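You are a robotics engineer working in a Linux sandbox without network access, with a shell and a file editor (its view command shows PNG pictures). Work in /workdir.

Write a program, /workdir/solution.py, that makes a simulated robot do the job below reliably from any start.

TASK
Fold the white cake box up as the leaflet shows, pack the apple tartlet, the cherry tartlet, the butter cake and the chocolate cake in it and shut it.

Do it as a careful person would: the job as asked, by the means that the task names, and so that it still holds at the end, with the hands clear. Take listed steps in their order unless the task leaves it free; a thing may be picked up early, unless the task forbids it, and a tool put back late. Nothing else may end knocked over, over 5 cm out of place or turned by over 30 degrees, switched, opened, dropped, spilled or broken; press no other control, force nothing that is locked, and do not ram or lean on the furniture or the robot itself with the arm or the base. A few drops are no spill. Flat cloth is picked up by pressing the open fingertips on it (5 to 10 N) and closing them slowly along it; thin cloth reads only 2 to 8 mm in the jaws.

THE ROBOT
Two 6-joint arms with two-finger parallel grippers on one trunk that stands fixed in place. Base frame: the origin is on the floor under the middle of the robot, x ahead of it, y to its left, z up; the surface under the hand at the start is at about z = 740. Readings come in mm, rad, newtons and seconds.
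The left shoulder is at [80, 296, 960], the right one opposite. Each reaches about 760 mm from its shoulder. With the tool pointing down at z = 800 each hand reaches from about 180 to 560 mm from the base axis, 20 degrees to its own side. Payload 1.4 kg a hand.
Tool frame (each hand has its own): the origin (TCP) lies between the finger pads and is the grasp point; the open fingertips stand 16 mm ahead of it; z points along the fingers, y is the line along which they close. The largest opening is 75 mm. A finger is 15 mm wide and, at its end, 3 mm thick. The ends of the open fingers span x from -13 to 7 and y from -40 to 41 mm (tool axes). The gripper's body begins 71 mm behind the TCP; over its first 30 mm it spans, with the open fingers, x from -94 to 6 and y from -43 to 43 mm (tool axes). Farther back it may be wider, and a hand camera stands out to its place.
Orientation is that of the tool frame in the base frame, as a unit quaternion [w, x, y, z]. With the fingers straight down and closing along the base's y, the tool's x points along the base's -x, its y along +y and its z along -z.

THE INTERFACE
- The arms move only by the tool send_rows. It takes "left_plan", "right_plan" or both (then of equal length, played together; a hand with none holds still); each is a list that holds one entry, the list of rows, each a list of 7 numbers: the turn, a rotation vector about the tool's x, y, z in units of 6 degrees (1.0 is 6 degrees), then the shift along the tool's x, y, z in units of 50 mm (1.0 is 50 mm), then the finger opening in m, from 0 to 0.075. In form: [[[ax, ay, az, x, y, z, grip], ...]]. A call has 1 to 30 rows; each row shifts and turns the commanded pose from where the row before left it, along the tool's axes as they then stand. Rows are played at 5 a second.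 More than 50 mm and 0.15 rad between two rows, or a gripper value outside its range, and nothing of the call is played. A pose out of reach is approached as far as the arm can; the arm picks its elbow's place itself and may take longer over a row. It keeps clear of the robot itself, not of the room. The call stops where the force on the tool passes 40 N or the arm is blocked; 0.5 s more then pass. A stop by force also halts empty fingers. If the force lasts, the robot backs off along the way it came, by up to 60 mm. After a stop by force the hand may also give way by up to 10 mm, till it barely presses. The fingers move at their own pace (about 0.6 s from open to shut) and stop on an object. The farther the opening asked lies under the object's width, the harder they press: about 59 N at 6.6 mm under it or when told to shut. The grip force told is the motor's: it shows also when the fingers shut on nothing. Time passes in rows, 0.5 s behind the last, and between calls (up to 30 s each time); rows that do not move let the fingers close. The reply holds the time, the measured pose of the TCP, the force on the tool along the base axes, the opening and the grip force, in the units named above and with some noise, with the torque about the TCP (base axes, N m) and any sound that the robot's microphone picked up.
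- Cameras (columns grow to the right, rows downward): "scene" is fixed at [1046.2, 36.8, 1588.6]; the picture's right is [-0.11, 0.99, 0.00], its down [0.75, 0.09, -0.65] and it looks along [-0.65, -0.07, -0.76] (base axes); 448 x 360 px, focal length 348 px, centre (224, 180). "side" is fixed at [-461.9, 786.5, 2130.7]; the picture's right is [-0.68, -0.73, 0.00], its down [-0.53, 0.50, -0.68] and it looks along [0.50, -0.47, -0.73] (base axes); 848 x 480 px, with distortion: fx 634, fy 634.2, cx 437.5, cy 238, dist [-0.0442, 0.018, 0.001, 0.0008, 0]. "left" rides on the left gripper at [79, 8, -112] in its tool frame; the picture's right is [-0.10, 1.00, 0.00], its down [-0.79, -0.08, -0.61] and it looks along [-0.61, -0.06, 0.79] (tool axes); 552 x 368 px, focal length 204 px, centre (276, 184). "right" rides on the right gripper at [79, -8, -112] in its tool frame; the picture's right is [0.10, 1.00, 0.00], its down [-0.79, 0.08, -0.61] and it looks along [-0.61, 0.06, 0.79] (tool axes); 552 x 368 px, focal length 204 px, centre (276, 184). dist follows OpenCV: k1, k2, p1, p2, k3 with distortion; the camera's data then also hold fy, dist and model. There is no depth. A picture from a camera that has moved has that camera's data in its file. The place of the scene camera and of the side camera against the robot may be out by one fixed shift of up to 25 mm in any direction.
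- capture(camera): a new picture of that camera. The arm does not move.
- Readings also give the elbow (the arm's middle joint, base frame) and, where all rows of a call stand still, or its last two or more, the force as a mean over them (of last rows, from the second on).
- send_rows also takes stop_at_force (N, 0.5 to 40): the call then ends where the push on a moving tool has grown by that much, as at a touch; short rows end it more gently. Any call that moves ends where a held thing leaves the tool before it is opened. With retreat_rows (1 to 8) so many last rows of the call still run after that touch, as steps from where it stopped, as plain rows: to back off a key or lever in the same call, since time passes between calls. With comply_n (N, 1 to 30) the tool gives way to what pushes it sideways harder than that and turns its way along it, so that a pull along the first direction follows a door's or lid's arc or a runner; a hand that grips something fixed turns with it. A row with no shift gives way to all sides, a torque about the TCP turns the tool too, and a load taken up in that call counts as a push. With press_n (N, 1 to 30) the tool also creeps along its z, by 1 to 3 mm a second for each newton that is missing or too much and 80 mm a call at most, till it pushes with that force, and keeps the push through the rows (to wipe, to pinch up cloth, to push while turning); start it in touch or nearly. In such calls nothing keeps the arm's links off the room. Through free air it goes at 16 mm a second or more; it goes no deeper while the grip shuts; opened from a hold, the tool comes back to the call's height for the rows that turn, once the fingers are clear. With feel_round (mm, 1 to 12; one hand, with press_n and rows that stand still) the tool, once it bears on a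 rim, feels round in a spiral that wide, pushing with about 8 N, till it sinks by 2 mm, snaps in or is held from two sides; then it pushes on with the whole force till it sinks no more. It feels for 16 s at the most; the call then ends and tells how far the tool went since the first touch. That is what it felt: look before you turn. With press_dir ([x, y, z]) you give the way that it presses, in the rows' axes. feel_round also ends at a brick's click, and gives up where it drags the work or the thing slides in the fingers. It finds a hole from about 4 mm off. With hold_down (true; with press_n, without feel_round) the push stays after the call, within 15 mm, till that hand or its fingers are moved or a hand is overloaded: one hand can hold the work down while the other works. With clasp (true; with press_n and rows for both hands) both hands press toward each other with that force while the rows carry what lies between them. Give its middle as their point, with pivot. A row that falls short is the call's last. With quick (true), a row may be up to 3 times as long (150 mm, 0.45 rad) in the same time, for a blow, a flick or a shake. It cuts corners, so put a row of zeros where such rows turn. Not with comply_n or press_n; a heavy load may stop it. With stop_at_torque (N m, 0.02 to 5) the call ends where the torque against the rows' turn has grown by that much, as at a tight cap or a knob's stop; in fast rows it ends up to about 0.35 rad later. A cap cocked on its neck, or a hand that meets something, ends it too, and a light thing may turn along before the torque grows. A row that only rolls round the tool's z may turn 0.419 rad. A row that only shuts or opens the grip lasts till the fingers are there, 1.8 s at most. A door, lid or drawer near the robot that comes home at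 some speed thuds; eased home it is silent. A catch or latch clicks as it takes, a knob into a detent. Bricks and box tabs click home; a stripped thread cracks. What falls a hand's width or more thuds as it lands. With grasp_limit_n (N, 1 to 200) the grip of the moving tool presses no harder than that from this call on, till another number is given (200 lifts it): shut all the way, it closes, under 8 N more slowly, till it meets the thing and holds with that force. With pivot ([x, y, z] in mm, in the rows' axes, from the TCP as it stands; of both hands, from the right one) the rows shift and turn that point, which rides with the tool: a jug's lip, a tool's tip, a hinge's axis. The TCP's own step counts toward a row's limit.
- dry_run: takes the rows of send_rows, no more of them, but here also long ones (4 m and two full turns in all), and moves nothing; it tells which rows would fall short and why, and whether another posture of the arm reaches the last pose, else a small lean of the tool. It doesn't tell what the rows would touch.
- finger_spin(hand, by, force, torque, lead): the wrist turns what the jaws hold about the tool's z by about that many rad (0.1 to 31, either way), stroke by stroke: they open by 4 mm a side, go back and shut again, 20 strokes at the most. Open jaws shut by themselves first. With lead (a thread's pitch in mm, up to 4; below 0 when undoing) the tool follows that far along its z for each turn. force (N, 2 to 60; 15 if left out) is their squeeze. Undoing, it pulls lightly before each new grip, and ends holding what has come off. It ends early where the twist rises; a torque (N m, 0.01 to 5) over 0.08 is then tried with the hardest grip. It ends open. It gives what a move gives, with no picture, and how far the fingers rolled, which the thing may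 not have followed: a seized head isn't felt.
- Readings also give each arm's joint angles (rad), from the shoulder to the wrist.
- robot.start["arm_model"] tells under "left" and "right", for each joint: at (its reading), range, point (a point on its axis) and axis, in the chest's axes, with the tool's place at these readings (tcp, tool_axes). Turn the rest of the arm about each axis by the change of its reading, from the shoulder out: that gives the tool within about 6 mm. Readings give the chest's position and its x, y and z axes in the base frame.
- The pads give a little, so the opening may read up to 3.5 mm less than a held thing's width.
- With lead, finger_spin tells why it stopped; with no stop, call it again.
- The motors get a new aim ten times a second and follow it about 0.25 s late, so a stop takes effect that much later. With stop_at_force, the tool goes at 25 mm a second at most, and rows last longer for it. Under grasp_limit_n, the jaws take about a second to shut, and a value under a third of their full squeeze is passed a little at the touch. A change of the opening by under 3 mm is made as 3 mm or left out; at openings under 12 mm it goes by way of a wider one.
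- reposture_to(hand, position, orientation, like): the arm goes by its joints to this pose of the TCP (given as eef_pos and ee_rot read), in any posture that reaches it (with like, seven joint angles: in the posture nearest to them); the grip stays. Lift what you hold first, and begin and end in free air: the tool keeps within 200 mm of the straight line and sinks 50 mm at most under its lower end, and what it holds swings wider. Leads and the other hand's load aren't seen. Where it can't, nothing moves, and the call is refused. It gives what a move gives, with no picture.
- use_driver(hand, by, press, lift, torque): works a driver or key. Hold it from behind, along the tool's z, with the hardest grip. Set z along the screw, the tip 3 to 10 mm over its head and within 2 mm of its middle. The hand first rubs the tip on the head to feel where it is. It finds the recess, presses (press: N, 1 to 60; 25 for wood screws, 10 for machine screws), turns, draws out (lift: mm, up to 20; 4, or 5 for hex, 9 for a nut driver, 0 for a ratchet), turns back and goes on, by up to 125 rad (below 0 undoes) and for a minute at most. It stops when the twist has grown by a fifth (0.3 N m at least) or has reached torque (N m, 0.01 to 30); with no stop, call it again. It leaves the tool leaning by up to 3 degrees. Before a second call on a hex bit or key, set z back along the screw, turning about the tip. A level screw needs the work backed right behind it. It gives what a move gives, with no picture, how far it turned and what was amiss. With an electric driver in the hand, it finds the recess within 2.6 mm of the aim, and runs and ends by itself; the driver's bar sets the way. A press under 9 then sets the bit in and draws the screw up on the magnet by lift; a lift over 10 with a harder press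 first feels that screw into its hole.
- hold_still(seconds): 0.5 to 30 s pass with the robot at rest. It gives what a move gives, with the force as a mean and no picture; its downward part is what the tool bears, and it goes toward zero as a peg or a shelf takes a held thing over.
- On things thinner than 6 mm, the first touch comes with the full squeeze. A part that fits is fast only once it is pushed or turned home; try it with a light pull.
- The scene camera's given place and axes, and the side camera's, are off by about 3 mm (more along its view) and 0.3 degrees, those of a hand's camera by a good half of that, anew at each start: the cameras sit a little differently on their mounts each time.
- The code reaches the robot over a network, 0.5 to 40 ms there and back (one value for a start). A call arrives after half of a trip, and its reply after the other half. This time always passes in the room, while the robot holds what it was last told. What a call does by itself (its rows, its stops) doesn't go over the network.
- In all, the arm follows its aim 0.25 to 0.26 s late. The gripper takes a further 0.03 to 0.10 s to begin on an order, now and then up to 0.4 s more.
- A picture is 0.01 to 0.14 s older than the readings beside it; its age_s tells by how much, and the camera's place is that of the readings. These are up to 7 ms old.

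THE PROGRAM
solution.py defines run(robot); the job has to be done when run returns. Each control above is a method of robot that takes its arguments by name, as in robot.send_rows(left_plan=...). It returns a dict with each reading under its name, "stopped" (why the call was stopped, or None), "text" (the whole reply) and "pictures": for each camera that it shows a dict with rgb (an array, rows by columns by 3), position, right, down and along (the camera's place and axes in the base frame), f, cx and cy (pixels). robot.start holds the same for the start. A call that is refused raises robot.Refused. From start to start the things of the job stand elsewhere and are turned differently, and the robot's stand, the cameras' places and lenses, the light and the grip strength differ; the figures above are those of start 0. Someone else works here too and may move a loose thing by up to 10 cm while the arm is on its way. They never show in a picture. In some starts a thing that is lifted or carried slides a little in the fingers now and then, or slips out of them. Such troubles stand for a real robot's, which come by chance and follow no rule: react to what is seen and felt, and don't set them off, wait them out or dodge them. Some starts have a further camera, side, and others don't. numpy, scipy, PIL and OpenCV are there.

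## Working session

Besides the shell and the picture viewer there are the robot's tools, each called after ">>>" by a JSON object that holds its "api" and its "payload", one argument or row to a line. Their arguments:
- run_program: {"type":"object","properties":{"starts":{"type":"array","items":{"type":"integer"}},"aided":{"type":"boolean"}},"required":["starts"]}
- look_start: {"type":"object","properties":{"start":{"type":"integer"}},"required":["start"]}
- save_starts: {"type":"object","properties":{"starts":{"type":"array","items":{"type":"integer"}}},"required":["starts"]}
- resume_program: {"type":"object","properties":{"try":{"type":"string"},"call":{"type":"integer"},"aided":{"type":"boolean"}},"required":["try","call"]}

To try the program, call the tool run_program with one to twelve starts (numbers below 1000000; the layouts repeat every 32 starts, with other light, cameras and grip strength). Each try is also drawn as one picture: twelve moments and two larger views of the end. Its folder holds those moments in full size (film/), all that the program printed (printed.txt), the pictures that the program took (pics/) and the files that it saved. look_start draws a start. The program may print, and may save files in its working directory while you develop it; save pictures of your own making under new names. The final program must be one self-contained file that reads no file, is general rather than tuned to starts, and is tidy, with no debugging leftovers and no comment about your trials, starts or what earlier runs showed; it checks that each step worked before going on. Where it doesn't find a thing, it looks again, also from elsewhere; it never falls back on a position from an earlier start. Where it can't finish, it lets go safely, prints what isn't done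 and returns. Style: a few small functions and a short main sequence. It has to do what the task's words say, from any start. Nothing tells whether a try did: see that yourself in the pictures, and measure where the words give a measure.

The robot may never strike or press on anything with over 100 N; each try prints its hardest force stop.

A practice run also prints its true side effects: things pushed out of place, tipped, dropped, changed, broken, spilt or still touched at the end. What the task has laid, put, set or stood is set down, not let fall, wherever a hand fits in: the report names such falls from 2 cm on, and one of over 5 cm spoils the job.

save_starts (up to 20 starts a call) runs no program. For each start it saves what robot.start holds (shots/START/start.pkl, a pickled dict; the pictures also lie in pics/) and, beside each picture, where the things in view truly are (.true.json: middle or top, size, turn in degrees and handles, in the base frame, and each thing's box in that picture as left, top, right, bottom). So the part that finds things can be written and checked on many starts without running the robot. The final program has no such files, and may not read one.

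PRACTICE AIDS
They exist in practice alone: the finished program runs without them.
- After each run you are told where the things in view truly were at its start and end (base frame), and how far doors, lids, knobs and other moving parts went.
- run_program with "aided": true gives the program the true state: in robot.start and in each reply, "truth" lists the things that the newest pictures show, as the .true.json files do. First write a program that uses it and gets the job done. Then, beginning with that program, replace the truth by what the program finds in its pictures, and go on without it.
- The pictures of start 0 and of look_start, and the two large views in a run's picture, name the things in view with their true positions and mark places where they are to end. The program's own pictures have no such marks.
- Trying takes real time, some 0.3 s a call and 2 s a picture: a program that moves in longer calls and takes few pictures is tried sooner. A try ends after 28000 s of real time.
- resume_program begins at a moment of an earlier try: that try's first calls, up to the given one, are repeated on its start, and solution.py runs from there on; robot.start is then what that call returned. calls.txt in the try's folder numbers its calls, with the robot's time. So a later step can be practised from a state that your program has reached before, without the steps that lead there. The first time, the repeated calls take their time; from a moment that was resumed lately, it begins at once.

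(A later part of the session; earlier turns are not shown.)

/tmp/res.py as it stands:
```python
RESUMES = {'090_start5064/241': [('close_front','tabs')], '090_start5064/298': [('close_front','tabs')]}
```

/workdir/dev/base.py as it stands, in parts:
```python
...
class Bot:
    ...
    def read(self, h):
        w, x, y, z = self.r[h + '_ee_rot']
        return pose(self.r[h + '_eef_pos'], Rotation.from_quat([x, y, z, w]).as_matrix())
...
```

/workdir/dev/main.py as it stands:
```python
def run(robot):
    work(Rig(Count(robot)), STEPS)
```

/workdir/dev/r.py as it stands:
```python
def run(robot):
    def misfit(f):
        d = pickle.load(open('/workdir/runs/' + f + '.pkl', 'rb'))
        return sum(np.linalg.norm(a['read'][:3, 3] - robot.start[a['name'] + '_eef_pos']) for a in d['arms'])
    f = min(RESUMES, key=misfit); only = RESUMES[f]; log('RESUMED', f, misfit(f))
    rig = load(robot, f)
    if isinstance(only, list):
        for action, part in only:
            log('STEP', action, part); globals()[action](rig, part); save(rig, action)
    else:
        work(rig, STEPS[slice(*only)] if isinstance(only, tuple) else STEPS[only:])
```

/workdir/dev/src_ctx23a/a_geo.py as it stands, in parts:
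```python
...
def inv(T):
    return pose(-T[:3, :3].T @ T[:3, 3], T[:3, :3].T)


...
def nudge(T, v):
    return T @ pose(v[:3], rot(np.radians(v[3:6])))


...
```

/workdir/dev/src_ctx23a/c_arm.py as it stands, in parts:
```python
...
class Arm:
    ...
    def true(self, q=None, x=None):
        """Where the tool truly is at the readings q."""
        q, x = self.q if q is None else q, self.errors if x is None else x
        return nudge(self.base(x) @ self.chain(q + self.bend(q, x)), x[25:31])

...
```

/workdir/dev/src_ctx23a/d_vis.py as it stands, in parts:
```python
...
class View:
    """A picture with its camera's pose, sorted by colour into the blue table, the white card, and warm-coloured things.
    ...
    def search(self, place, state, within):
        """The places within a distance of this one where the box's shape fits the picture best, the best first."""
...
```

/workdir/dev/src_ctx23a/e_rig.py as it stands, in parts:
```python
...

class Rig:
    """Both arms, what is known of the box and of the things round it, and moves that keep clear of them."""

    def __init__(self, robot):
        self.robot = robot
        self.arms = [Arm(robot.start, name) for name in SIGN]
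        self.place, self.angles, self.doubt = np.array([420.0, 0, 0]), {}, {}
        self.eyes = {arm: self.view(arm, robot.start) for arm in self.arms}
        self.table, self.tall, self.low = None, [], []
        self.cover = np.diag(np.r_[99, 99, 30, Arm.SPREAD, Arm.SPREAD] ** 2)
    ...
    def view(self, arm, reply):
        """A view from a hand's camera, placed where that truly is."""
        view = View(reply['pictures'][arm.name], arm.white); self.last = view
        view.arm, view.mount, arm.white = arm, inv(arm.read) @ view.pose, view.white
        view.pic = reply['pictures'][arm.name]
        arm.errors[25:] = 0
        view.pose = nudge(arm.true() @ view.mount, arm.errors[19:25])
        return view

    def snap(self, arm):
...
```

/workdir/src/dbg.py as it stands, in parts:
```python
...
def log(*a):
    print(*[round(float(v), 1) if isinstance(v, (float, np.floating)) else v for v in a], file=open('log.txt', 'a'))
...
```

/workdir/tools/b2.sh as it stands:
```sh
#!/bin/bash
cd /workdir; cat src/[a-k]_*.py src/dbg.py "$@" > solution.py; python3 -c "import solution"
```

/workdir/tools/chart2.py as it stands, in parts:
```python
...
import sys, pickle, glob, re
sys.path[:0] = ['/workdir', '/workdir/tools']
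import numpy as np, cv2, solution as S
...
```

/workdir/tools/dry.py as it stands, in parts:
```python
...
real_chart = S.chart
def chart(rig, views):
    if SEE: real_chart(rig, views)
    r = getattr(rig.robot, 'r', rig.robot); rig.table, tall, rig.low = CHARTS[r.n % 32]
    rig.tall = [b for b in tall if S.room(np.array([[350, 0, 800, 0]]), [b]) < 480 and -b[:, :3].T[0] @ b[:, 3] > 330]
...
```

```bash
cd /workdir; cp -r src dev/src_ctx24a; python3 - <<'E'
import sys
sys.path.insert(0,'/workdir/tools'); from ed import *
sub('e_rig','''        """A view from a hand's camera, placed where that truly is."""
        view = View(reply['pictures'][arm.name], arm.white); self.last = view
        view.arm, view.mount, arm.white = arm, inv(arm.read) @ view.pose, view.white
        view.pic = reply['pictures'][arm.name]
        arm.errors[25:] = 0
        view.pose = nudge(arm.true() @ view.mount, arm.errors[19:25])
        return view
''','''        view = View(reply['pictures'][arm.name], arm.white); self.last = view
        view.arm, view.q, view.mount, arm.white = arm, arm.q, inv(arm.read) @ view.pose, view.white
        view.pic = reply['pictures'][arm.name]
        return placed(view)
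''')
sub('e_rig','''class Rig:
''','''def placed(view):
    """A view from a hand's camera, set where that truly was by all that is known of the arm now."""
    view.arm.errors[25:] = 0
    view.pose = nudge(view.arm.true(view.q) @ view.mount, view.arm.errors[19:25])
    return view


class Rig:
''')
sub('f_find',"    chart(rig, views)\n    rig.lost","    chart(rig, [placed(view) for view in views])\n    rig.lost")
E
tools/b2.sh dev/main.py; sed -n 1,60p tools/dry.py
```

```text
"""Run solution.run without physics: python3 tools/dry.py [-v] [-see] layouts...   (-see: with drawn pictures and the real vision code)"""
import sys, time, pickle, json, glob, os, io, contextlib
os.environ['OMP_NUM_THREADS'] = os.environ['OPENBLAS_NUM_THREADS'] = '1'
sys.path.insert(0, '/workdir')
import numpy as np, cv2, solution as S
cv2.setNumThreads(0)
from multiprocessing import Pool
CHARTS = pickle.load(open('/workdir/shots/charts.pkl', 'rb'))
V, SEE = '-v' in sys.argv, '-see' in sys.argv
NAMES = 'apple tartlet', 'cherry tartlet', 'butter cake', 'chocolate cake'
class Fake:
    class Refused(Exception): pass
    def __init__(self, n):
        self.n, self.start = n, pickle.load(open(f'/workdir/shots/{n}/start.pkl', 'rb'))
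        self.start['truth'] = [t for f in glob.glob(f'/workdir/shots/{n}/pics/*.true.json') for t in json.load(open(f))['things']]
        th = {t['name']: t for t in self.start['truth']}; b = th['white cake box']
        self.place = np.array([*b['centre'][:2], b['yaw']]); self.cakes = [np.array(th[k]['centre']) for k in NAMES]
        self.t = 0; self.pics = 0; self.held = None
    def hold_still(self, seconds): self.t += seconds; return {}
    def hear(self, *a): pass
    def capture(self, camera):
        rig = Fake.rig; self.pics += 1
        arm = {a.name: a for a in rig.arms}.get(camera, rig.arms[0]); p = dict(self.start['pictures'][arm.name])
        mount = S.inv(S.Arm(self.start, arm.name).read) @ S.View(p).pose; C = arm.read @ mount
        p.update(position=C[:3, 3], right=C[:3, 0], down=C[:3, 1], along=C[:3, 2])
        v = S.View(p); v.pose = arm.true() @ mount; img = np.zeros_like(p['rgb']); img[:] = 105, 130, 165
        for b in CHARTS[self.n % 32][2]:
            T = S.inv(np.r_[b[:, :4], [[0, 0, 0, 1]]]); img[S.draw(v.shape, [[v.pixels(S.apply(T, (b[:, 4] - 4) * [[1, 1, -.5], [1, -1, -.5], [-1, -1, -.5], [-1, 1, -.5]]))]]) > 0] = 190, 130, 70
        img[v.silhouette(rig.box if rig.table is not None else S.on_table(*self.place), rig.angles) > 0] = 190
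        for c in self.cakes:
            a = np.linspace(0, 6.28, 30); P = np.vstack([c + np.c_[25.5 * np.cos(a), 25.5 * np.sin(a), 0 * a + z] for z in (-9, 9)])
            if S.apply(S.inv(v.pose), P)[:, 2].min() > 30: cv2.fillPoly(img, [cv2.convexHull(np.int32(v.pixels(P) * 8))], (110, 45, 20), shift=3)
        p['rgb'] = img
        return {'pictures': {camera: p}}
def frames():
    f = sys._getframe()
    while f:
        yield f; f = f.f_back
def play(self, plans, **o):
    r = getattr(self.robot, 'r', self.robot); Fake.rig = self
    for arm, steps in plans.items():
        for q, g, p in steps:
            if arm.slack(q) < -8: raise S.Trouble(f'out of reach {arm.name} {np.degrees(q).round()} ' + '<'.join(f.name for f in __import__('traceback').extract_stack()[::-1][2:6]))
            q = np.clip(q, *arm.range.T); key = Fake.step + ':' + next((f.f_code.co_name for f in frames() if f.f_code.co_name in ('face', 'inspect', 'shift')), ''); Fake.elbow[key] = min(Fake.elbow.get(key, 99), np.degrees(q[2]))
            arm.aim = arm.q = q; arm.beyond = q + arm.give(q, p); arm.grip = g; arm.width = max(g, 8 if sys._getframe(4).f_code.co_name == 'squeeze' else 2.2)
            if o.get('grasp_limit_n', 99) < 9 and g < 45 and not r.held:
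                d = [np.linalg.norm(c - arm.true()[:3, 3]) for c in r.cakes]
                if min(d) < 20: r.held = arm, int(np.argmin(d)), S.apply(S.inv(arm.true()), r.cakes[int(np.argmin(d))])
            if r.held and r.held[0] is arm:
                r.cakes[r.held[1]] = S.apply(arm.true(), r.held[2]); arm.width = max(g, 50)
                if g > 52: r.held = None
        arm.read = arm.chain(arm.q)
    r.t += 0.2 * len(steps) + 0.5; self.reply = {'left_grip_force': 3, 'right_grip_force': 3}; self.clicks += 2 * (o.get('grasp_limit_n') == 12)
    return True
S.Rig.play = play
S.Rig.hear = lambda *a: None
real_chart = S.chart
def chart(rig, views):
    if SEE: real_chart(rig, views)
    r = getattr(rig.robot, 'r', rig.robot); rig.table, tall, rig.low = CHARTS[r.n % 32]
```

```bash
cd /workdir; ls runs | cut -c1-3 | uniq -c | awk '$1>=6' | tail -12; for n in 090 082 080; do tools/R $n | sed 's/\[[0-9]* tuck [a-z ]*: only 61.9\] *//g' | cut -c1-330; done
```

```text
     12 053
     12 057
     12 058
     12 059
     12 066
      6 070
     12 073
     12 079
     12 083
     12 084
     12 090
     12 097
3316 steps 19 moves 6 stops 0 short 0 [315 bend right wing: the box is not as expected] [450 pack cakes: the box is not as expected] | Letting go and looking again: the box is not as expected .. Letting go and looking again: the box is not as expected
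5010 steps 19 moves 6 stops 0 short 0 [482 pack cakes: the box is not as expected] | Letting go and looking again: the box is not as expected .. Letting go and looking again: the box is not as expected
5018 steps 17 moves 5 stops 0 short 0  | 
5033 steps 19 moves 8 stops 0 short 0 [024 pry right side: only 4.3] | 
5038 steps 17 moves 7 stops 0 short 0  | 
5044 steps 18 moves 6 stops 0 short 1 [440 pack cakes: the box is not as expected] | Letting go and looking again: the box is not as expected .. Letting go and looking again: the box is not as expected
5045 steps 20 moves 6 stops 0 short 0 [164 tuck right back ear: only 62.0] [279 close_front tabs: the box is not as expected] | Letting go and looking again: the box is not as expected .. Letting go and looking again: the box is not as expected
5052 steps 19 moves 5 stops 0 short 1 [161 tuck left front ear: only 61.5] | 
5061 steps 19 moves 6 stops 0 short 0 [319 pry right wing: only 4.7] | 
5064 steps 18 moves 3 stops 2 short 2 [241 close_front tabs: the inner wall does not go down] [298 close_front tabs: an arm was stopped] [335 close_front tabs: an arm was stopped] [379 close_front tabs: the inner wall does not go down] [426 close_front tabs: the front wall has sprung open] [496 close_front tabs: the inner wall d
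5078 steps 18 moves 8 stops 0 short 0 | 
5086 steps 18 moves 9 stops 0 short 0 | 
2251 steps 0 moves 0 stops 0 short 0  | 
2251 steps 0 moves 0 stops 0 short 0  | 
```

```bash
cd /workdir; for s in 5110 5137 5155 5164 5200 5101; do echo == $s; awk '/STEP pry right side/{f=1} /STEP pry left side/{f=0} f' runs/097_start$s/log.txt | grep -av "SAVED\|inspect" | sed 's/oF.*|/|/' | cut -c1-200; done
```

```text
== 5110
STEP pry right side 58.3
plan move [389.   8.  68.] [480.   25.   68.2]
  look27 133 136 231 [ 0.8  0.2 -0.1 -0.1  0.2 -0.1]  
 31 slid off [-3.9  3.2 -3.7] [ 0.5 -0.  -0.3] F [-3.1  5.6 12.5] w 70.0 0.1 | [460.  23. 741.  72.   0.] 
  look35 197 199 203 [24.7  4.8  8.8 -0.1 -3.1  2.1]  
plan move [466.  21.  72.] [500.  50.  72.]
  look37 152 157 222 [ 3.2 -1.1 -1.8 -0.1  0.3 -0.2]  
 41 slid off [-5.2  0.5 -2.7] [-0.2  0.5 -0.6] F [-4.1  7.1 13.9] w 69.8 0.0 | [484.  40. 741.  73.   0.] 
  look45 196 197 208 [19.9  1.9  2.5  0.  -0.2  0.2]  
plan pry up the right side ('right', 3.8) ('left', np.float64(1.0))
  look47 292 297 340 [-2.6 -1.7 -1.7 -0.1  0.1 -0. ]  
  look51 140 142 171 [-5.9 -5.2 -9.5 -0.  -0.5  0.2]  
   felt -3.0
 54 edge off [4.2 4.5 2.2] [ 0.3 -0.8  0.2] F [-5.3  0.8  2.3] w 45.5 2.5 | [484.  40. 742.  73.   0.] 
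 56 top off [34.4  2.8 -1.1] [-0.2 -6.8  1. ] F [-1.3  0.4 -1.5] w 45.0 0.0 | [484.  40. 741.  73.   0.] 
 60 pried off [-0.6  3.1 -0.5] [ 0.6 -0.2 -0. ] F [-0.7  0.1 -0.8] w 45.0 0.1 | [484.  40. 742.  73.   0.] 
  look64 109 109 110 [ 0.3  0.1  1.8  0.1  0.3 -0. ] rs:-0~1/-0 
TROUBLE only -0.2
STEP pry right side 138.1
plan pry up the right side ('right', 3.0) ('left', np.float64(0.0))
  look69 131 135 157 [ 1.   1.7  1.6  0.  -0.1  0.2]  
  look73 148 149 217 [-2.5 -0.5 -0.4  0.  -0.3  0. ]  
   felt -3.2
 76 edge off [5.2 3.3 1.6] [ 0.7 -1.3 -0.4] F [-9.3  1.   3.3] w 45.7 3.5 | [484.  40. 741.  73.   0.] 
 78 top off [-0.1  1.8 -7.1] [ 0.1  0.1 -0. ] F [-8.8  1.4  2.6] w 45.5 3.2 | [490.  58. 795.  73.  38.] bac=11.7 fro=1.7 ls=6.7 rs=38.1 rw=4.5
 82 pried off [-1.2  3.  -1.2] [ 0.6  0.1 -0.3] F [-0.2  0.2 -0.6] w 45.0 0.1 | [483.  41. 741.  73.   0.] rs=12.0
  look86 109 110 111 [-0.6 -0.5  1.   0.  -0.4  0.1] rs:10~1/12 
== 5137
STEP pry right side 56.5
plan pry up the right side ('left', 0.0) ('right', np.float64(1.0))
  look27 181 182 278 [ 6.5 11.4 14.1  0.4  1.2 -1.1]  
  look31 121 121 162 [-0.9  1.3 -1.2  0.1  0.2  0. ]  
   felt -0.5
 34 edge off [47.2  5.1 17.4] [ 1.4 -9.5 -1.6] F [-1.4 -0.3  0.3] w 45.0 0.2 | [395.  28. 742. -55.   0.] 
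 36 top off [35.2 -0.3  4.1] [ 0.2 -7.6 -2.2] F [-2.3 -0.3 -0.4] w 45.0 0.0 | [395.  28. 742. -55.   0.] 
 40 pried off [-2.  -1.4 -0.6] [-0.2  0.2 -0.3] F [-0.4 -0.4 -1. ] w 45.0 0.0 | [395.  28. 742. -56.   0.] 
  look44 139 139 142 [-2.5 -0.2  1.6  0.   0.3 -0.1] rs:-0~1/0 
TROUBLE only -0.4
STEP pry right side 107.5
plan pry up the right side ('left', 0.0) ('right', np.float64(0.0))
RESYNC right [ 0.1 -0.7  1.  -1.  -0.2  0.4]
  look50 165 166 189 [ 1.8 -1.3 -0.6 -0.   0.1  0.3]  
  look54 178 180 269 [ 3.8  3.8  3.6  0.2 -0.   0.1]  
   felt -1.8
 57 edge off [5.  0.5 2. ] [ 0.1 -1.   0.5] F [-10.1  -0.2   5.6] w 45.4 3.3 | [396.  27. 742. -56.   0.] 
 59 top off [-0.8 -0.4 -6.6] [0.2 0.1 0.1] F [-9.3 -1.2  2.9] w 45.4 3.1 | [406.  11. 795. -56.  38.] bac=11.5 fro=3.6 ls=6.9 rs=38.0
 63 pried off [-3.8 -1.2 -0.1] [-0.1  0.5 -0.1] F [-0.3 -0.1 -1. ] w 45.0 0.0 | [395.  26. 742. -56.   0.] rs=11.9
  look67 135 139 143 [-0.9 -0.9  0.2  0.1  0.5 -0.2] rs:10~1/12 
== 5155
STEP pry right side 57.2
plan pry up the right side ('left', 0.0) ('right', np.float64(1.0))
  look26 197 198 278 [-3.8 10.2  8.2  0.   0.2 -0.2]  
  look30 127 130 166 [ 1.  -0.4 -0.9  0.1 -0.1 -0.2]  
   felt -1.0
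 33 edge off [ 2.8 -1.7  2.8] [-0.5 -0.9  0.3] F [-6.2 -0.8  2.8] w 45.4 2.4 | [408. -87. 742. -67.   0.] 
 35 top off [35.1 -3.4  1.1] [-0.3 -7.5 -2.4] F [-3.5 -0.5 -1.2] w 45.0 0.1 | [408. -87. 742. -67.   0.] 
 39 pried off [ 0.2 -1.7 -1.1] [-0.7 -0.3 -0. ] F [-1.  -0.3 -0.4] w 45.0 0.1 | [408. -87. 742. -67.   0.] 
  look42 141 142 142 [-2.7 -0.6  1.9  0.2  0.1  0.1] rs:-1~1/-0 
TROUBLE only -0.7
STEP pry right side 100.6
plan pry up the right side ('left', 0.0) ('right', np.float64(0.0))
  look46 169 170 275 [3.2 1.7 0.2 0.1 0.1 0.1]  
  look50 177 180 266 [ 1.5  2.6  3.1 -0.  -0.   0.1]  
   felt -2.2
 53 edge off [3.3 1.2 1.9] [ 0.  -0.6  0.5] F [-11.   -0.5   3.7] w 45.8 3.8 | [408. -87. 742. -67.   0.] 
 55 top off [-3.3  0.2 -7.3] [-0.1  0.7  0.3] F [-10.4  -2.2   2.2] w 45.6 3.0 | [ 415. -105.  795.  -67.   38.] bac=11.4 fro=3.5 ls=7.1 rs=37.8
 59 pried off [-2.1  0.8  0.1] [-0.1  0.3  0.2] F [ 1.8 -0.5  0. ] w 45.0 0.0 | [408. -88. 742. -67.   0.] rs=11.9
  look62 178 193 197 [-2.2  0.9  0.7  0.2  0.3  0. ] rs:10~1/12 
== 5164
STEP pry right side 61.5
plan pry up the right side ('left', 0.0) ('right', np.float64(1.0))
  look27 184 184 266 [ 1.1 -8.4 -8.8  0.   0.2 -0.1]  
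  look31 122 124 160 [ 0.8 -0.4 -1.3  0.  -0.1 -0.1]  
   felt -2.5
 34 edge off [ 2.6 -2.1  3. ] [-0.5 -0.8 -0.6] F [-7.   0.1  1.8] w 45.4 2.4 | [ 447. -102.  742.  -57.    0.] 
 36 top off [33.  -4.6 -0.6] [-0.7 -6.9 -1.8] F [-3.  -0.5 -0.2] w 45.0 0.0 | [ 447. -101.  742.  -57.    1.] 
 40 pried off [-2.1 -2.2 -1.3] [-0.6  0.2 -0.3] F [-1.2  0.1 -1.1] w 45.0 0.0 | [ 446. -101.  742.  -57.    0.] rs=4.3
  look44 129 134 144 [-4.   0.7  5.7  0.   0.3  0. ] rs:4~1/4 
TROUBLE only 3.8
STEP pry right side 109.1
plan pry up the right side ('left', 0.0) ('right', np.float64(0.0))
  look49 151 155 250 [ 5.7  2.3  0.7  0.1  0.3 -0. ]  
  look53 132 142 267 [ 3.4  0.7 -0.2  0.1 -0.1 -0.3]  
   felt -1.7
 56 edge off [2.6 2.8 2.6] [ 0.8 -0.8  0.3] F [-10.2   0.3   3.7] w 45.8 4.6 | [ 447. -101.  742.  -57.    0.] 
 58 top off [-4.2  2.8 -9.2] [0.8 0.8 0.4] F [-10.5  -0.3   2.7] w 45.4 2.9 | [ 456. -117.  794.  -57.   37.] bac=11.3 fro=3.4 ls=6.6 rs=37.4
 62 pried off [-4.2  0.3 -0.2] [ 0.3  0.6 -0.1] F [-0.2 -0.3 -0.8] w 45.0 0.1 | [ 446. -102.  741.  -57.    0.] rs=12.0
  look66 165 165 166 [0.6 0.4 0.7 0.3 0.3 0.1] rs:11~1/12 
== 5200
STEP pry right side 57.3
plan pry up the right side ('left', 0.0) ('right', np.float64(1.0))
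  look27 234 235 305 [-8.   4.3  4.6 -0.3 -0.2  0.3]  
  look31 119 120 164 [ 0.8  0.2 -1.   0.2  0.2 -0.3]  
   felt -2.4
 34 edge off [ 3.  -1.5  2.2] [-0.6 -0.7  0.2] F [-6.1  0.7  3.4] w 45.4 2.4 | [411. -59. 742. -57.   0.] 
 36 top off [35.7 -3.3  2.4] [-0.6 -7.7 -1.9] F [-3.4 -0.1 -1. ] w 45.1 0.0 | [411. -59. 744. -57.   2.] 
 40 pried off [-1.7 -1.7 -0.9] [-0.6  0.1 -0.1] F [-0.3 -0.3 -2.1] w 45.1 0.1 | [410. -59. 742. -57.   0.] rs=3.9
  look43 128 131 140 [-3.9  1.5  4.6 -0.  -0.   0.1] rs:3~1/4 
TROUBLE only 3.0
STEP pry right side 102.5
plan pry up the right side ('left', 0.0) ('right', np.float64(1.0))
  look48 237 241 315 [ 2.   1.7  5.6 -0.2 -0.1  0.1]  
  look52 83 100 161 [-2.  -1.1 -1.4  0.3  0.4  0. ]  
   felt -1.3
 55 edge off [ 4.3 -1.1  2.1] [-0.7 -1.2  0.1] F [-10.2  -0.4   2.8] w 45.4 3.2 | [410. -59. 742. -57.   0.] 
 57 top off [-1.3 -1.9 -7.7] [-0.9  0.4 -0.2] F [-9.2 -0.8  2.6] w 45.4 3.0 | [420. -75. 795. -57.  38.] bac=11.4 fro=2.7 ls=6.8 rs=37.6
 61 pried off [-2.2  0.2  0.1] [-0.3  0.3 -0.2] F [0.6 0.3 0.4] w 45.1 0.2 | [409. -60. 742. -57.   0.] rs=11.9
  look65 126 126 140 [-1.4 -0.6  1.6  0.   0.   0.1] rs:10~1/12 
== 5101
STEP pry right side 56.5
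plan pry up the right side ('left', 0.0) ('right', np.float64(3.7))
  look27 304 310 358 [ 5.7 -0.5 -2.7  0.1 -0.3 -0.2]  
  look31 187 189 275 [-1.3  2.8  2.4 -0.   0.2 -0.1]  
   felt 0.9
 34 edge off [3.2 1.5 2.3] [ 0.2 -0.9  0.3] F [-7.6 -0.7  3.3] w 45.6 2.6 | [464.   5. 742. -60.   0.] 
 36 top off [-2.6  0.2 -5.2] [-0.1  0.1  0.4] F [-8.  -1.   1.5] w 45.6 2.5 | [473. -12. 796. -60.  38.] bac=11.5 fro=2.2 ls=6.5 rs=38.0
 40 pried off [-0.7 -1.2  1.8] [-0.3 -0.2 -0.2] F [ 0.  -1.5 -1.1] w 45.0 0.0 | [463.   5. 742. -60.   0.] rs=8.9
  look44 135 139 143 [ 0.4 -1.2  1.1  0.2  0.4  0.1] rs:9~1/9 
```

```bash
cd /workdir; python3 - <<'E'
import glob, re, collections
st=collections.defaultdict(list)
for f in sorted(glob.glob('/workdir/runs/0[5-9]*/log.txt')):
    if int(f.split('/')[3][:3])<66: continue
    L=open(f,errors='ignore').read().split('STEP ')[1:]
    n=collections.Counter()
    for s in L:
        if s.startswith('pry'):
            name=' '.join(s.split()[1:3]); n[name]+=1
            if 'top off' not in s: continue
            st[name,min(n[name],3)].append('TROUBLE' not in s)
for k in sorted(st): print(k,len(st[k]),sum(st[k]))
E
```

```text
('left side', 1) 72 72
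('left wing', 1) 68 67
('left wing', 2) 1 1
('right side', 1) 71 59
('right side', 2) 13 12
('right side', 3) 1 1
('right wing', 1) 67 54
('right wing', 2) 13 8
('right wing', 3) 12 6
```

```bash
cd /workdir; python3 - <<'E'
import glob, re, collections
for f in sorted(glob.glob('/workdir/runs/0[5-9]*/log.txt')):
    if int(f.split('/')[3][:3])<66: continue
    L=[s for s in open(f,errors='ignore').read().split('STEP ')[1:] if s.startswith('pry right wing')]
    if len(L)>1:
        print(f.split('/')[3])
        for s in L:
            top=re.search(r'top off (.*)',s); pr=re.search(r'pried off .*\|(.*)',s); tr=re.search(r'TROUBLE (.*)',s); pl=re.search(r'plan pry up the right wing (.*)',s)
            if top:
                g=lambda t,k:(re.search(k+r'=(\S+)',t) or [0,'-'])[1]
                t=top[1]; print('    ', pl[1].replace('np.float64','') if pl else '', re.sub(r'w 4.*\|','|',t).split('] bac')[0][:110], 'rw',g(t,'rw'),'lw',g(t,'lw'),'bac',g(t,'bac'),'lid',g(t,'lid'),'-> rw',g(pr[1],'rw') if pr else '', tr[1] if tr else 'OK')
            else: print('    ', tr[1] if tr else '?')
E
```

```text
066_start1190
     ('left', 4.8) ('right', (0.0)) [33.2 -7.5 -6.8] [-1.  -5.3 -1.8] F [-2.  -3.8 -1.3] | [337.  -6. 742. -91.   0.] lbe=91.5 ls=89.2 rbe=88.7 rf rw - lw - bac - lid - -> rw - only -0.2
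     ('left', 4.8) ('right', (0.0)) [ 41.4  -9.3 -10. ] [-1.3 -6.3 -2.5] F [-0.8 -2.3 -0.2] | [337.  -6. 742. -91.   0.] lbe=91.4 ls=89.2 rbe=88.7 rw - lw - bac - lid - -> rw - only -0.1
     ('left', 4.8) ('right', (2.6)) [35.2 -8.2 -6.3] [-1.  -5.3 -2. ] F [-1.6 -4.4 -0.5] | [337.  -6. 742. -91.   0.] lbe=91.4 ls=89.2 rbe=88.7 rs rw - lw - bac - lid - -> rw - only -0.1
     ('left', 4.8) ('right', (0.0)) [ 42.2 -10.8 -10.3] [-1.8 -6.3 -2.5] F [-3.4 -5.3 -1.5] | [336.  -6. 742. -91.   0.] lbe=91.4 ls=89.2 rbe=88.6 rw - lw - bac - lid - -> rw - only -1.3
     ('left', 4.8) ('right', (0.0)) [35.1 -7.8 -6. ] [-0.7 -5.3 -2. ] F [-0.6 -3.1 -0.9] | [336.  -6. 742. -91.   0.] lbe=91.3 ls=89.2 rbe=88.6 rf rw - lw - bac - lid - -> rw - only -0.0
     ('left', 4.8) ('right', (2.7)) [ 1.2 -8.6 -5.4] [-1.9  0.5 -0.5] F [-7.3 -0.5  3.4] | [335. -28. 796. -90.  40.] lbe=91.3 lfe=89.6 ls=89.2 lw rw 36.2 lw 4.7 bac - lid - -> rw 8.2 OK
066_start1323
     ('left', 4.8) ('right', (1.0)) [31.5 -8.4 -5.8] [-0.7 -4.7 -2. ] F [-3.4 -4.2 -0.7] | [355.   5. 742. -90.   0.] lbe=91.1 ls=89.2 rbe=91.7 rs rw - lw - bac - lid - -> rw 5.7 only 4.6
     ('left', 4.8) ('right', (1.0)) [15.7 -7.  -9. ] [-0.8 -2.1 -0.8] F [-5.1 -3.   1.5] | [352. -23. 802. -90.  45.] lbe=91.1 ls=89.2 lw=3.9 rbe= rw 40.9 lw 3.9 bac - lid - -> rw 9.3 OK
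073_start1602
     ('left', 4.8) ('right', (6.1)) [30.7 -2.4 -4.8] [ 0.1 -5.2 -1.4] F [-2.5 -2.3  0.6] | [361.  -3. 742. -80.   0.] lbe=102.8 ls=89.2 rbe=91.2 r rw - lw - bac - lid - -> rw 5.6 only 4.7
     ('left', 4.8) ('right', (6.1)) [18.4 -2.5 -6.4] [-0.5 -2.9 -0.8] F [-6.1 -4.1  1. ] | [365. -30. 803. -80.  46.] lbe=102.8 ls=89.2 lw=3.9 rbe rw 42.4 lw 3.9 bac - lid - -> rw 9.2 OK
073_start1816
     ('left', 4.8) ('right', (0.0)) [34.  -7.1 -7. ] [-1.1 -5.6 -2. ] F [-2.7 -3.8 -0.8] | [344.   3. 742. -88.   0.] lbe=91.6 ls=89.2 rbe=88.5 rs rw - lw - bac - lid - -> rw 3.1 only 2.4
     ('left', 4.8) ('right', (0.0)) [ 42.  -10.3  -9.1] [-1.5 -6.9 -2.4] F [-1.5 -4.4 -1.1] | [343.   3. 742. -88.   0.] lbe=91.5 ls=89.2 rbe=88.5 rw - lw - bac - lid - -> rw 3.9 only 3.0
     ('left', 4.8) ('right', (0.0)) [-0.4 -9.4 -5.4] [-2.1 -0.2 -0.3] F [-6.1 -2.8  2.4] | [343. -19. 796. -88.  39.] lbe=91.5 ls=89.2 lw=4.1 rbe= rw 36.0 lw 4.1 bac - lid - -> rw 8.1 OK
079_start2049
     ('left', 4.8) ('right', (0.0)) [32.1 -5.5 -6.4] [-0.6 -5.  -1.7] F [-1.1 -1.1  0.6] | [334.   0. 742. -90.   0.] lbe=88.5 ls=89.2 rbe=87.8 rs rw - lw - bac - lid - -> rw 5.4 only 4.9
     ('left', 4.8) ('right', (0.0)) [16.1 -4.9 -7.9] [-1.  -1.9 -0.7] F [-3.5  0.7  3.1] | [331. -27. 803. -90.  46.] lbe=88.5 ls=89.2 lw=4.2 rbe= rw 41.8 lw 4.2 bac - lid - -> rw 9.1 OK
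079_start2251
     the box is not as expected
     the box is not as expected
     the box is not as expected
     ('left', 4.8) ('right', (6.1)) [ 39.8  -9.3 -12.5] [-1.6 -5.5 -2.8] F [-1.6 -4.3 -1.8] | [366.   2. 742. -90.   0.] lbe=91.8 ls=89.2 rbe=91.5 rw - lw - bac - lid - -> rw 5.9 only 5.3
     ('left', 4.8) ('right', (6.0)) [10.6  0.3 -6. ] [ 0.5 -1.3 -0.6] F [-5.6 -3.8  0.9] | [363. -21. 799. -90.  42.] lbe=91.8 ls=89.2 lw=3.3 rbe= rw 38.4 lw 3.3 bac - lid - -> rw 9.5 OK
079_start2357
     ('left', 4.8) ('right', (0.0)) [34.2 -8.4 -6.2] [-1.2 -5.2 -1.8] F [-1.4 -5.   0.2] | [337.  -3. 742. -89.   0.] lbe=91.7 ls=89.2 rbe=87.8 rs rw - lw - bac - lid - -> rw - only -1.6
     ('left', 4.8) ('right', (0.0)) [ 1.2 -7.2 -4.6] [-1.9  0.1 -0.3] F [-8.7 -3.4  3.4] | [336. -26. 797. -88.  40.] lbe=91.7 ls=89.2 lw=4.5 rbe= rw 36.2 lw 4.5 bac - lid - -> rw 8.5 OK
083_start2251
     ('left', 4.8) ('right', (1.0)) [36.5 -7.8 -3.6] [-0.9 -5.6 -2.1] F [-1.4 -3.  -1.4] | [359.   5. 742. -91.   0.] lbe=88.5 ls=89.2 rbe=88.9 rs rw - lw - bac - lid - -> rw 3.6 only 2.7
     ('left', 8.5) ('right', (1.0)) [ 43.2 -21.3 -12. ] [-3.7 -6.2 -4.3] F [-1.8 -2.2 -0.6] | [357.   8. 742. -93.   0.] lbe=88.5 ls=89.2 rbe=88.9 rw - lw - bac - lid - -> rw 3.7 only 4.4
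     ('left', 8.5) ('right', (0.0)) [ 36.7 -15.5  -6.5] [-2.5 -5.3 -3.9] F [-1.6 -1.5 -0.6] | [354.   9. 742. -94.   0.] lbe=88.5 ls=89.2 rbe=88.9 rw - lw - bac - lid - -> rw 3.5 only 3.7
     ('left', 7.5) ('right', (6.1)) [10.5 -8.7 -6.9] [-1.9 -1.2 -1. ] F [-7.2 -1.7  2.6] | [349. -13. 800. -95.  43.] lbe=88.5 ls=89.2 lw=3.7 rbe= rw 40.0 lw 3.7 bac - lid - -> rw 13.6 OK
083_start2442
     ('left', 4.8) ('right', (6.4)) [33.4 -6.9 -6.6] [-1.2 -5.3 -1.6] F [-1.8 -2.9  0.1] | [343.   4. 742. -89.   0.] lbe=91.4 ls=89.2 rbe=91.5 rs rw - lw - bac - lid - -> rw - only 0.2
     ('left', 4.8) ('right', (6.2)) [ 41.1 -10.5  -9.7] [-1.8 -6.6 -2.2] F [-2.6 -4.  -1.2] | [340.   4. 742. -89.   0.] lbe=91.4 ls=89.2 rbe=91.5 rw - lw - bac - lid - -> rw - only 1.0
     ('left', 4.8) ('right', (0.0)) [31.  -6.2 -6.1] [-0.8 -5.  -1.6] F [-1.1 -3.6 -1. ] | [338.   6. 742. -90.   0.] lbe=91.3 ls=89.2 rbe=91.4 rs rw - lw - bac - lid - -> rw 4.2 only 3.7
     ('left', 4.8) ('right', (0.0)) [17.9 -5.7 -8.5] [-0.9 -2.2 -0.5] F [-5.5 -5.   0.5] | [334. -22. 804. -90.  46.] lbe=91.3 ls=89.2 lw=3.7 rbe= rw 42.3 lw 3.7 bac - lid - -> rw 9.4 OK
083_start2546
     ('left', 4.8) ('right', (7.2)) [31.7 -5.  -4.1] [-0.3 -5.5 -1.7] F [-2.3 -0.8 -0.6] | [308.  34. 742. -79.   0.] lbe=91.8 ls=90.1 rbe=90.9 rs rw - lw - bac - lid - -> rw 5.5 only 4.8
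     ('left', 4.8) ('right', (7.0)) [19.8 -2.9 -6.2] [-0.2 -2.9 -1. ] F [-5.2 -2.   1.8] | [311.   6. 804. -80.  46.] lbe=91.8 ls=90.1 lw=3.5 rbe= rw 42.4 lw 3.5 bac - lid - -> rw 9.6 OK
083_start2654
     ('left', 4.8) ('right', (6.9)) [29.7 -6.1 -4.3] [-0.5 -5.5 -2. ] F [-1.9 -2.  -1.2] | [349.  41. 742. -81.   0.] lbe=88.9 ls=89.2 rbe=91.2 rs rw - lw - bac - lid - -> rw 2.2 only 1.9
     ('left', 4.8) ('right', (6.9)) [ 3.4 -6.9 -4.6] [-1.6 -0.4 -0.5] F [-7.3 -2.7  2.2] | [352.  20. 797. -81.  40.] lbe=88.9 ls=89.2 lw=4.3 rbe= rw 36.3 lw 4.3 bac - lid - -> rw 8.1 OK
090_start5061
     ('left', 4.8) ('right', (4.2)) [ 33.7 -11.2  -6.9] [-1.  -4.9 -2. ] F [-2.9 -5.2 -0.5] | [346.  -5. 742. -91.   0.] lbe=91.5 ls=89.2 rbe=88.6 rw - lw - bac - lid - -> rw 4.8 only 4.7
     ('left', 4.8) ('right', (3.8)) [ 1.2 -9.7 -5.6] [-1.8  0.6 -0.7] F [-8.4 -3.7  2.8] | [343. -24. 796. -91.  39.] lbe=91.5 ls=89.2 lw=4.1 rbe= rw 35.7 lw 4.1 bac - lid - -> rw 7.9 OK
097_start5146
     ('left', 4.8) ('right', (4.8)) [32.  -9.5 -5.5] [-0.5 -5.4 -2.1] F [-2.3 -2.8 -0.2] | [336.   5. 742. -89.   0.] lbe=87.8 ls=89.2 rbe=91.2 rs rw - lw - bac - lid - -> rw 3.9 only 3.4
     ('left', 4.8) ('right', (1.0)) [ 41.4 -12.8  -9. ] [-1.3 -6.5 -2.8] F [-2.  -3.7 -0.2] | [332.   6. 742. -90.   0.] lbe=87.7 ls=89.2 rbe=91.2 rw - lw - bac - lid - -> rw 4.3 only 4.4
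     ('left', 4.8) ('right', (4.4)) [16.6 -5.9 -7.2] [-0.4 -1.7 -0.8] F [-4.9 -5.5  0.8] | [330. -24. 804. -89.  47.] lbe=87.7 ls=89.2 lw=3.3 rbe= rw 42.7 lw 3.3 bac - lid - -> rw 9.6 OK
097_start5173
     ('left', 4.8) ('right', (5.3)) [34.1 -7.7 -7.9] [-1.  -5.3 -1.8] F [-2.9 -2.5 -1.3] | [340.  -1. 742. -89.   0.] lbe=90.6 ls=89.2 rbe=87.6 rs rw - lw - bac - lid - -> rw 4.9 only 4.1
     ('left', 4.8) ('right', (1.0)) [16.  -4.3 -8.9] [-0.5 -2.2 -0.6] F [-5.6 -3.6  1.3] | [338. -29. 803. -89.  46.] lbe=90.6 ls=89.2 lw=4.3 rbe= rw 41.9 lw 4.3 bac - lid - -> rw 9.3 OK
```

```bash
cd /workdir; for s in 097_start5146 097_start5173 083_start2442 066_start1190 097_start5128 097_start5191; do echo == $s; awk '/STEP pry right wing/{f=1} /STEP pry left wing/{f=0} f' runs/$s/log.txt | grep -a "SAVED\|felt\|edge off\|top off\|plan" | sed 's/oF.*|/|/; s/np.float64//; s/\] [lb][ba].*/]/' | cut -c1-200; done; cat tools/r.sh; cat dev/resume.py 2>/dev/null | head -30
```

```text
== 097_start5146
SAVED 289 at call 289
plan move [389.  36. 210.] [340.   0. -90.]
plan pry up the right wing ('left', 4.8) ('right', (4.8))
   felt -0.6
 309 edge off [ 2.7 -5.6  1.5] [-0.4 -0.6 -0.4] F [-7.5 -1.1  3.5] w 45.8 2.7 | [337.   5. 742. -89.   0.]
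 311 top off [32.  -9.5 -5.5] [-0.5 -5.4 -2.1] F [-2.3 -2.8 -0.2] w 45.4 0.1 | [336.   5. 742. -89.   0.]
SAVED 319 at call 319
plan pry up the right wing ('left', 4.8) ('right', (1.0))
   felt -0.6
 329 edge off [ 3.6 -5.9  1.2] [-0.7 -0.7 -0.2] F [-10.5  -2.6   5. ] w 46.1 3.4 | [333.   6. 742. -90.   0.]
 331 top off [ 41.4 -12.8  -9. ] [-1.3 -6.5 -2.8] F [-2.  -3.7 -0.2] w 45.4 0.0 | [332.   6. 742. -90.   0.]
SAVED 339 at call 339
plan pry up the right wing ('left', 4.8) ('right', (4.4))
   felt 0.0
 349 edge off [ 2.8 -5.9  1. ] [-0.8 -0.2 -0.3] F [-7.5 -0.9  3.8] w 45.8 3.0 | [332.   6. 742. -90.   0.]
 351 top off [16.6 -5.9 -7.2] [-0.4 -1.7 -0.8] F [-4.9 -5.5  0.8] w 45.6 1.4 | [330. -24. 804. -89.  47.]
== 097_start5173
SAVED 345 at call 345
plan move [420. -13. -50.] [340.   0. -90.]
plan pry up the right wing ('left', 4.8) ('right', (5.3))
   felt -0.3
 364 edge off [ 2.7 -5.   0.7] [-1.1 -0.4 -0.2] F [-6.6 -0.4  4.7] w 45.9 3.1 | [341.  -1. 742. -89.   0.]
 366 top off [34.1 -7.7 -7.9] [-1.  -5.3 -1.8] F [-2.9 -2.5 -1.3] w 45.2 0.1 | [340.  -1. 742. -89.   0.]
SAVED 374 at call 374
plan pry up the right wing ('left', 4.8) ('right', (1.0))
   felt -1.0
 387 edge off [ 3.6 -3.5  1.4] [-0.6 -0.5  0.3] F [-7.4 -1.2  4.6] w 45.7 3.6 | [339.  -1. 742. -89.   0.]
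 389 top off [16.  -4.3 -8.9] [-0.5 -2.2 -0.6] F [-5.6 -3.6  1.3] w 45.2 1.6 | [338. -29. 803. -89.  46.]
== 083_start2442
SAVED 319 at call 319
plan move [415.  -2. -49.] [340.   0. -90.]
plan pry up the right wing ('left', 4.8) ('right', (6.4))
   felt 0.1
 338 edge off [ 4.7 -6.7  1.6] [-1.1 -0.7 -0. ] F [-6.5 -0.3  3.5] w 44.9 2.7 | [344.   5. 742. -89.   0.]
 340 top off [33.4 -6.9 -6.6] [-1.2 -5.3 -1.6] F [-1.8 -2.9  0.1] w 44.5 0.1 | [343.   4. 742. -89.   0.]
SAVED 348 at call 348
plan pry up the right wing ('left', 4.8) ('right', (6.2))
   felt 0.1
 358 edge off [ 6.  -6.4  1.6] [-1.1 -1.  -0. ] F [-7.7 -0.7  3.5] w 45.2 3.5 | [341.   5. 742. -89.   0.]
 360 top off [ 41.1 -10.5  -9.7] [-1.8 -6.6 -2.2] F [-2.6 -4.  -1.2] w 44.5 0.0 | [340.   4. 742. -89.   0.]
SAVED 368 at call 368
plan pry up the right wing ('left', 4.8) ('right', (0.0))
   felt -0.4
 378 edge off [ 4.9 -4.2  1.6] [-0.6 -0.7 -0. ] F [-6.8 -0.6  3.9] w 44.9 2.7 | [338.   6. 742. -90.   0.]
 380 top off [31.  -6.2 -6.1] [-0.8 -5.  -1.6] F [-1.1 -3.6 -1. ] w 44.5 0.3 | [338.   6. 742. -90.   0.]
SAVED 389 at call 389
plan pry up the right wing ('left', 4.8) ('right', (0.0))
   felt -0.1
 401 edge off [ 5.4 -4.9  1.2] [-0.8 -0.6 -0.1] F [-9.6 -2.7  2.7] w 45.2 3.5 | [336.   7. 742. -91.   0.]
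 403 top off [17.9 -5.7 -8.5] [-0.9 -2.2 -0.5] F [-5.5 -5.   0.5] w 44.9 1.6 | [334. -22. 804. -90.  46.]
== 066_start1190
SAVED 292 at call 292
plan move [411.  -0. -50.] [340.   0. -90.]
plan pry up the right wing ('left', 4.8) ('right', (0.0))
   felt -2.9
 312 edge off [ 4.2 -7.   1.1] [-1.  -0.3 -0.2] F [-4.7  0.2  3.7] w 45.2 2.6 | [337.  -6. 742. -91.   0.]
 314 top off [33.2 -7.5 -6.8] [-1.  -5.3 -1.8] F [-2.  -3.8 -1.3] w 44.5 0.1 | [337.  -6. 742. -91.   0.]
SAVED 322 at call 322
plan pry up the right wing ('left', 4.8) ('right', (0.0))
   felt -3.2
 335 edge off [ 5.5 -7.1  1.9] [-1.  -0.6 -0.3] F [-8.2 -1.7  1.2] w 45.2 3.3 | [337.  -6. 742. -91.   0.]
 337 top off [ 41.4  -9.3 -10. ] [-1.3 -6.3 -2.5] F [-0.8 -2.3 -0.2] w 44.5 0.1 | [337.  -6. 742. -91.   0.]
SAVED 345 at call 345
plan pry up the right wing ('left', 4.8) ('right', (2.6))
   felt -3.2
 359 edge off [ 4.7 -7.4  0.9] [-1.  -0.2 -0.3] F [-7.3 -2.6  3.5] w 45.2 3.0 | [337.  -6. 742. -91.   0.]
 361 top off [35.2 -8.2 -6.3] [-1.  -5.3 -2. ] F [-1.6 -4.4 -0.5] w 44.5 0.1 | [337.  -6. 742. -91.   0.]
SAVED 369 at call 369
plan pry up the right wing ('left', 4.8) ('right', (0.0))
   felt -3.7
 383 edge off [ 5.2 -6.4  1.3] [-0.8 -0.4 -0.3] F [-8.5 -3.2  3.4] w 45.2 3.5 | [336.  -6. 742. -91.   0.]
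 385 top off [ 42.2 -10.8 -10.3] [-1.8 -6.3 -2.5] F [-3.4 -5.3 -1.5] w 44.5 0.0 | [336.  -6. 742. -91.   0.]
SAVED 393 at call 393
plan pry up the right wing ('left', 4.8) ('right', (0.0))
   felt -2.9
 403 edge off [ 4.6 -6.4  1. ] [-1.  -0.3 -0.1] F [-8.6 -2.9  4.3] w 45.2 3.3 | [336.  -6. 742. -91.   0.]
 405 top off [35.1 -7.8 -6. ] [-0.7 -5.3 -2. ] F [-0.6 -3.1 -0.9] w 44.5 0.0 | [336.  -6. 742. -91.   0.]
SAVED 413 at call 413
plan pry up the right wing ('left', 4.8) ('right', (2.7))
   felt -3.4
 425 edge off [ 5.4 -5.3  1. ] [-0.8 -0.6 -0.3] F [-9.1 -2.3  3.5] w 45.2 3.8 | [336.  -6. 742. -91.   0.]
 427 top off [ 1.2 -8.6 -5.4] [-1.9  0.5 -0.5] F [-7.3 -0.5  3.4] w 45.2 3.1 | [335. -28. 796. -90.  40.]
== 097_start5128
SAVED 300 at call 300
plan move [422.   0. -51.] [340.   0. -90.]
plan pry up the right wing ('left', 4.8) ('right', (2.6))
   felt -0.7
 318 edge off [ 4.2 -4.3  1.7] [-0.8 -0.3 -0.3] F [-6.  -0.6  4.7] w 45.9 3.2 | [338.  -3. 742. -90.   0.]
 320 top off [-0.8 -8.2 -5.1] [-1.9  0.6 -0.7] F [-6.1 -0.5  2.2] w 45.9 2.9 | [336. -25. 796. -90.  40.]
== 097_start5191
SAVED 307 at call 307
plan move [414.   2. -50.] [340.   0. -90.]
plan pry up the right wing ('left', 7.5) ('right', (3.5))
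   felt -1.7
 325 edge off [ 3.9 -4.7  1.2] [-1.  -0.4 -0.5] F [-7.1 -4.7  7. ] w 45.1 2.6 | [339.  -7. 742. -90.   0.]
 327 top off [  8.7  -7.  -13.6] [-1.4 -0.5 -0.8] F [-4.3 -2.2  0.5] w 45.0 1.1 | [338. -33. 800. -89.  43.]
#!/bin/bash
# r.sh "{'059_start885/538': 16, '059_start1059/085': (1, 4)}"
cd /workdir; echo "RESUMES = $1" > /tmp/res.py; tools/b2.sh /tmp/res.py dev/r.py
```

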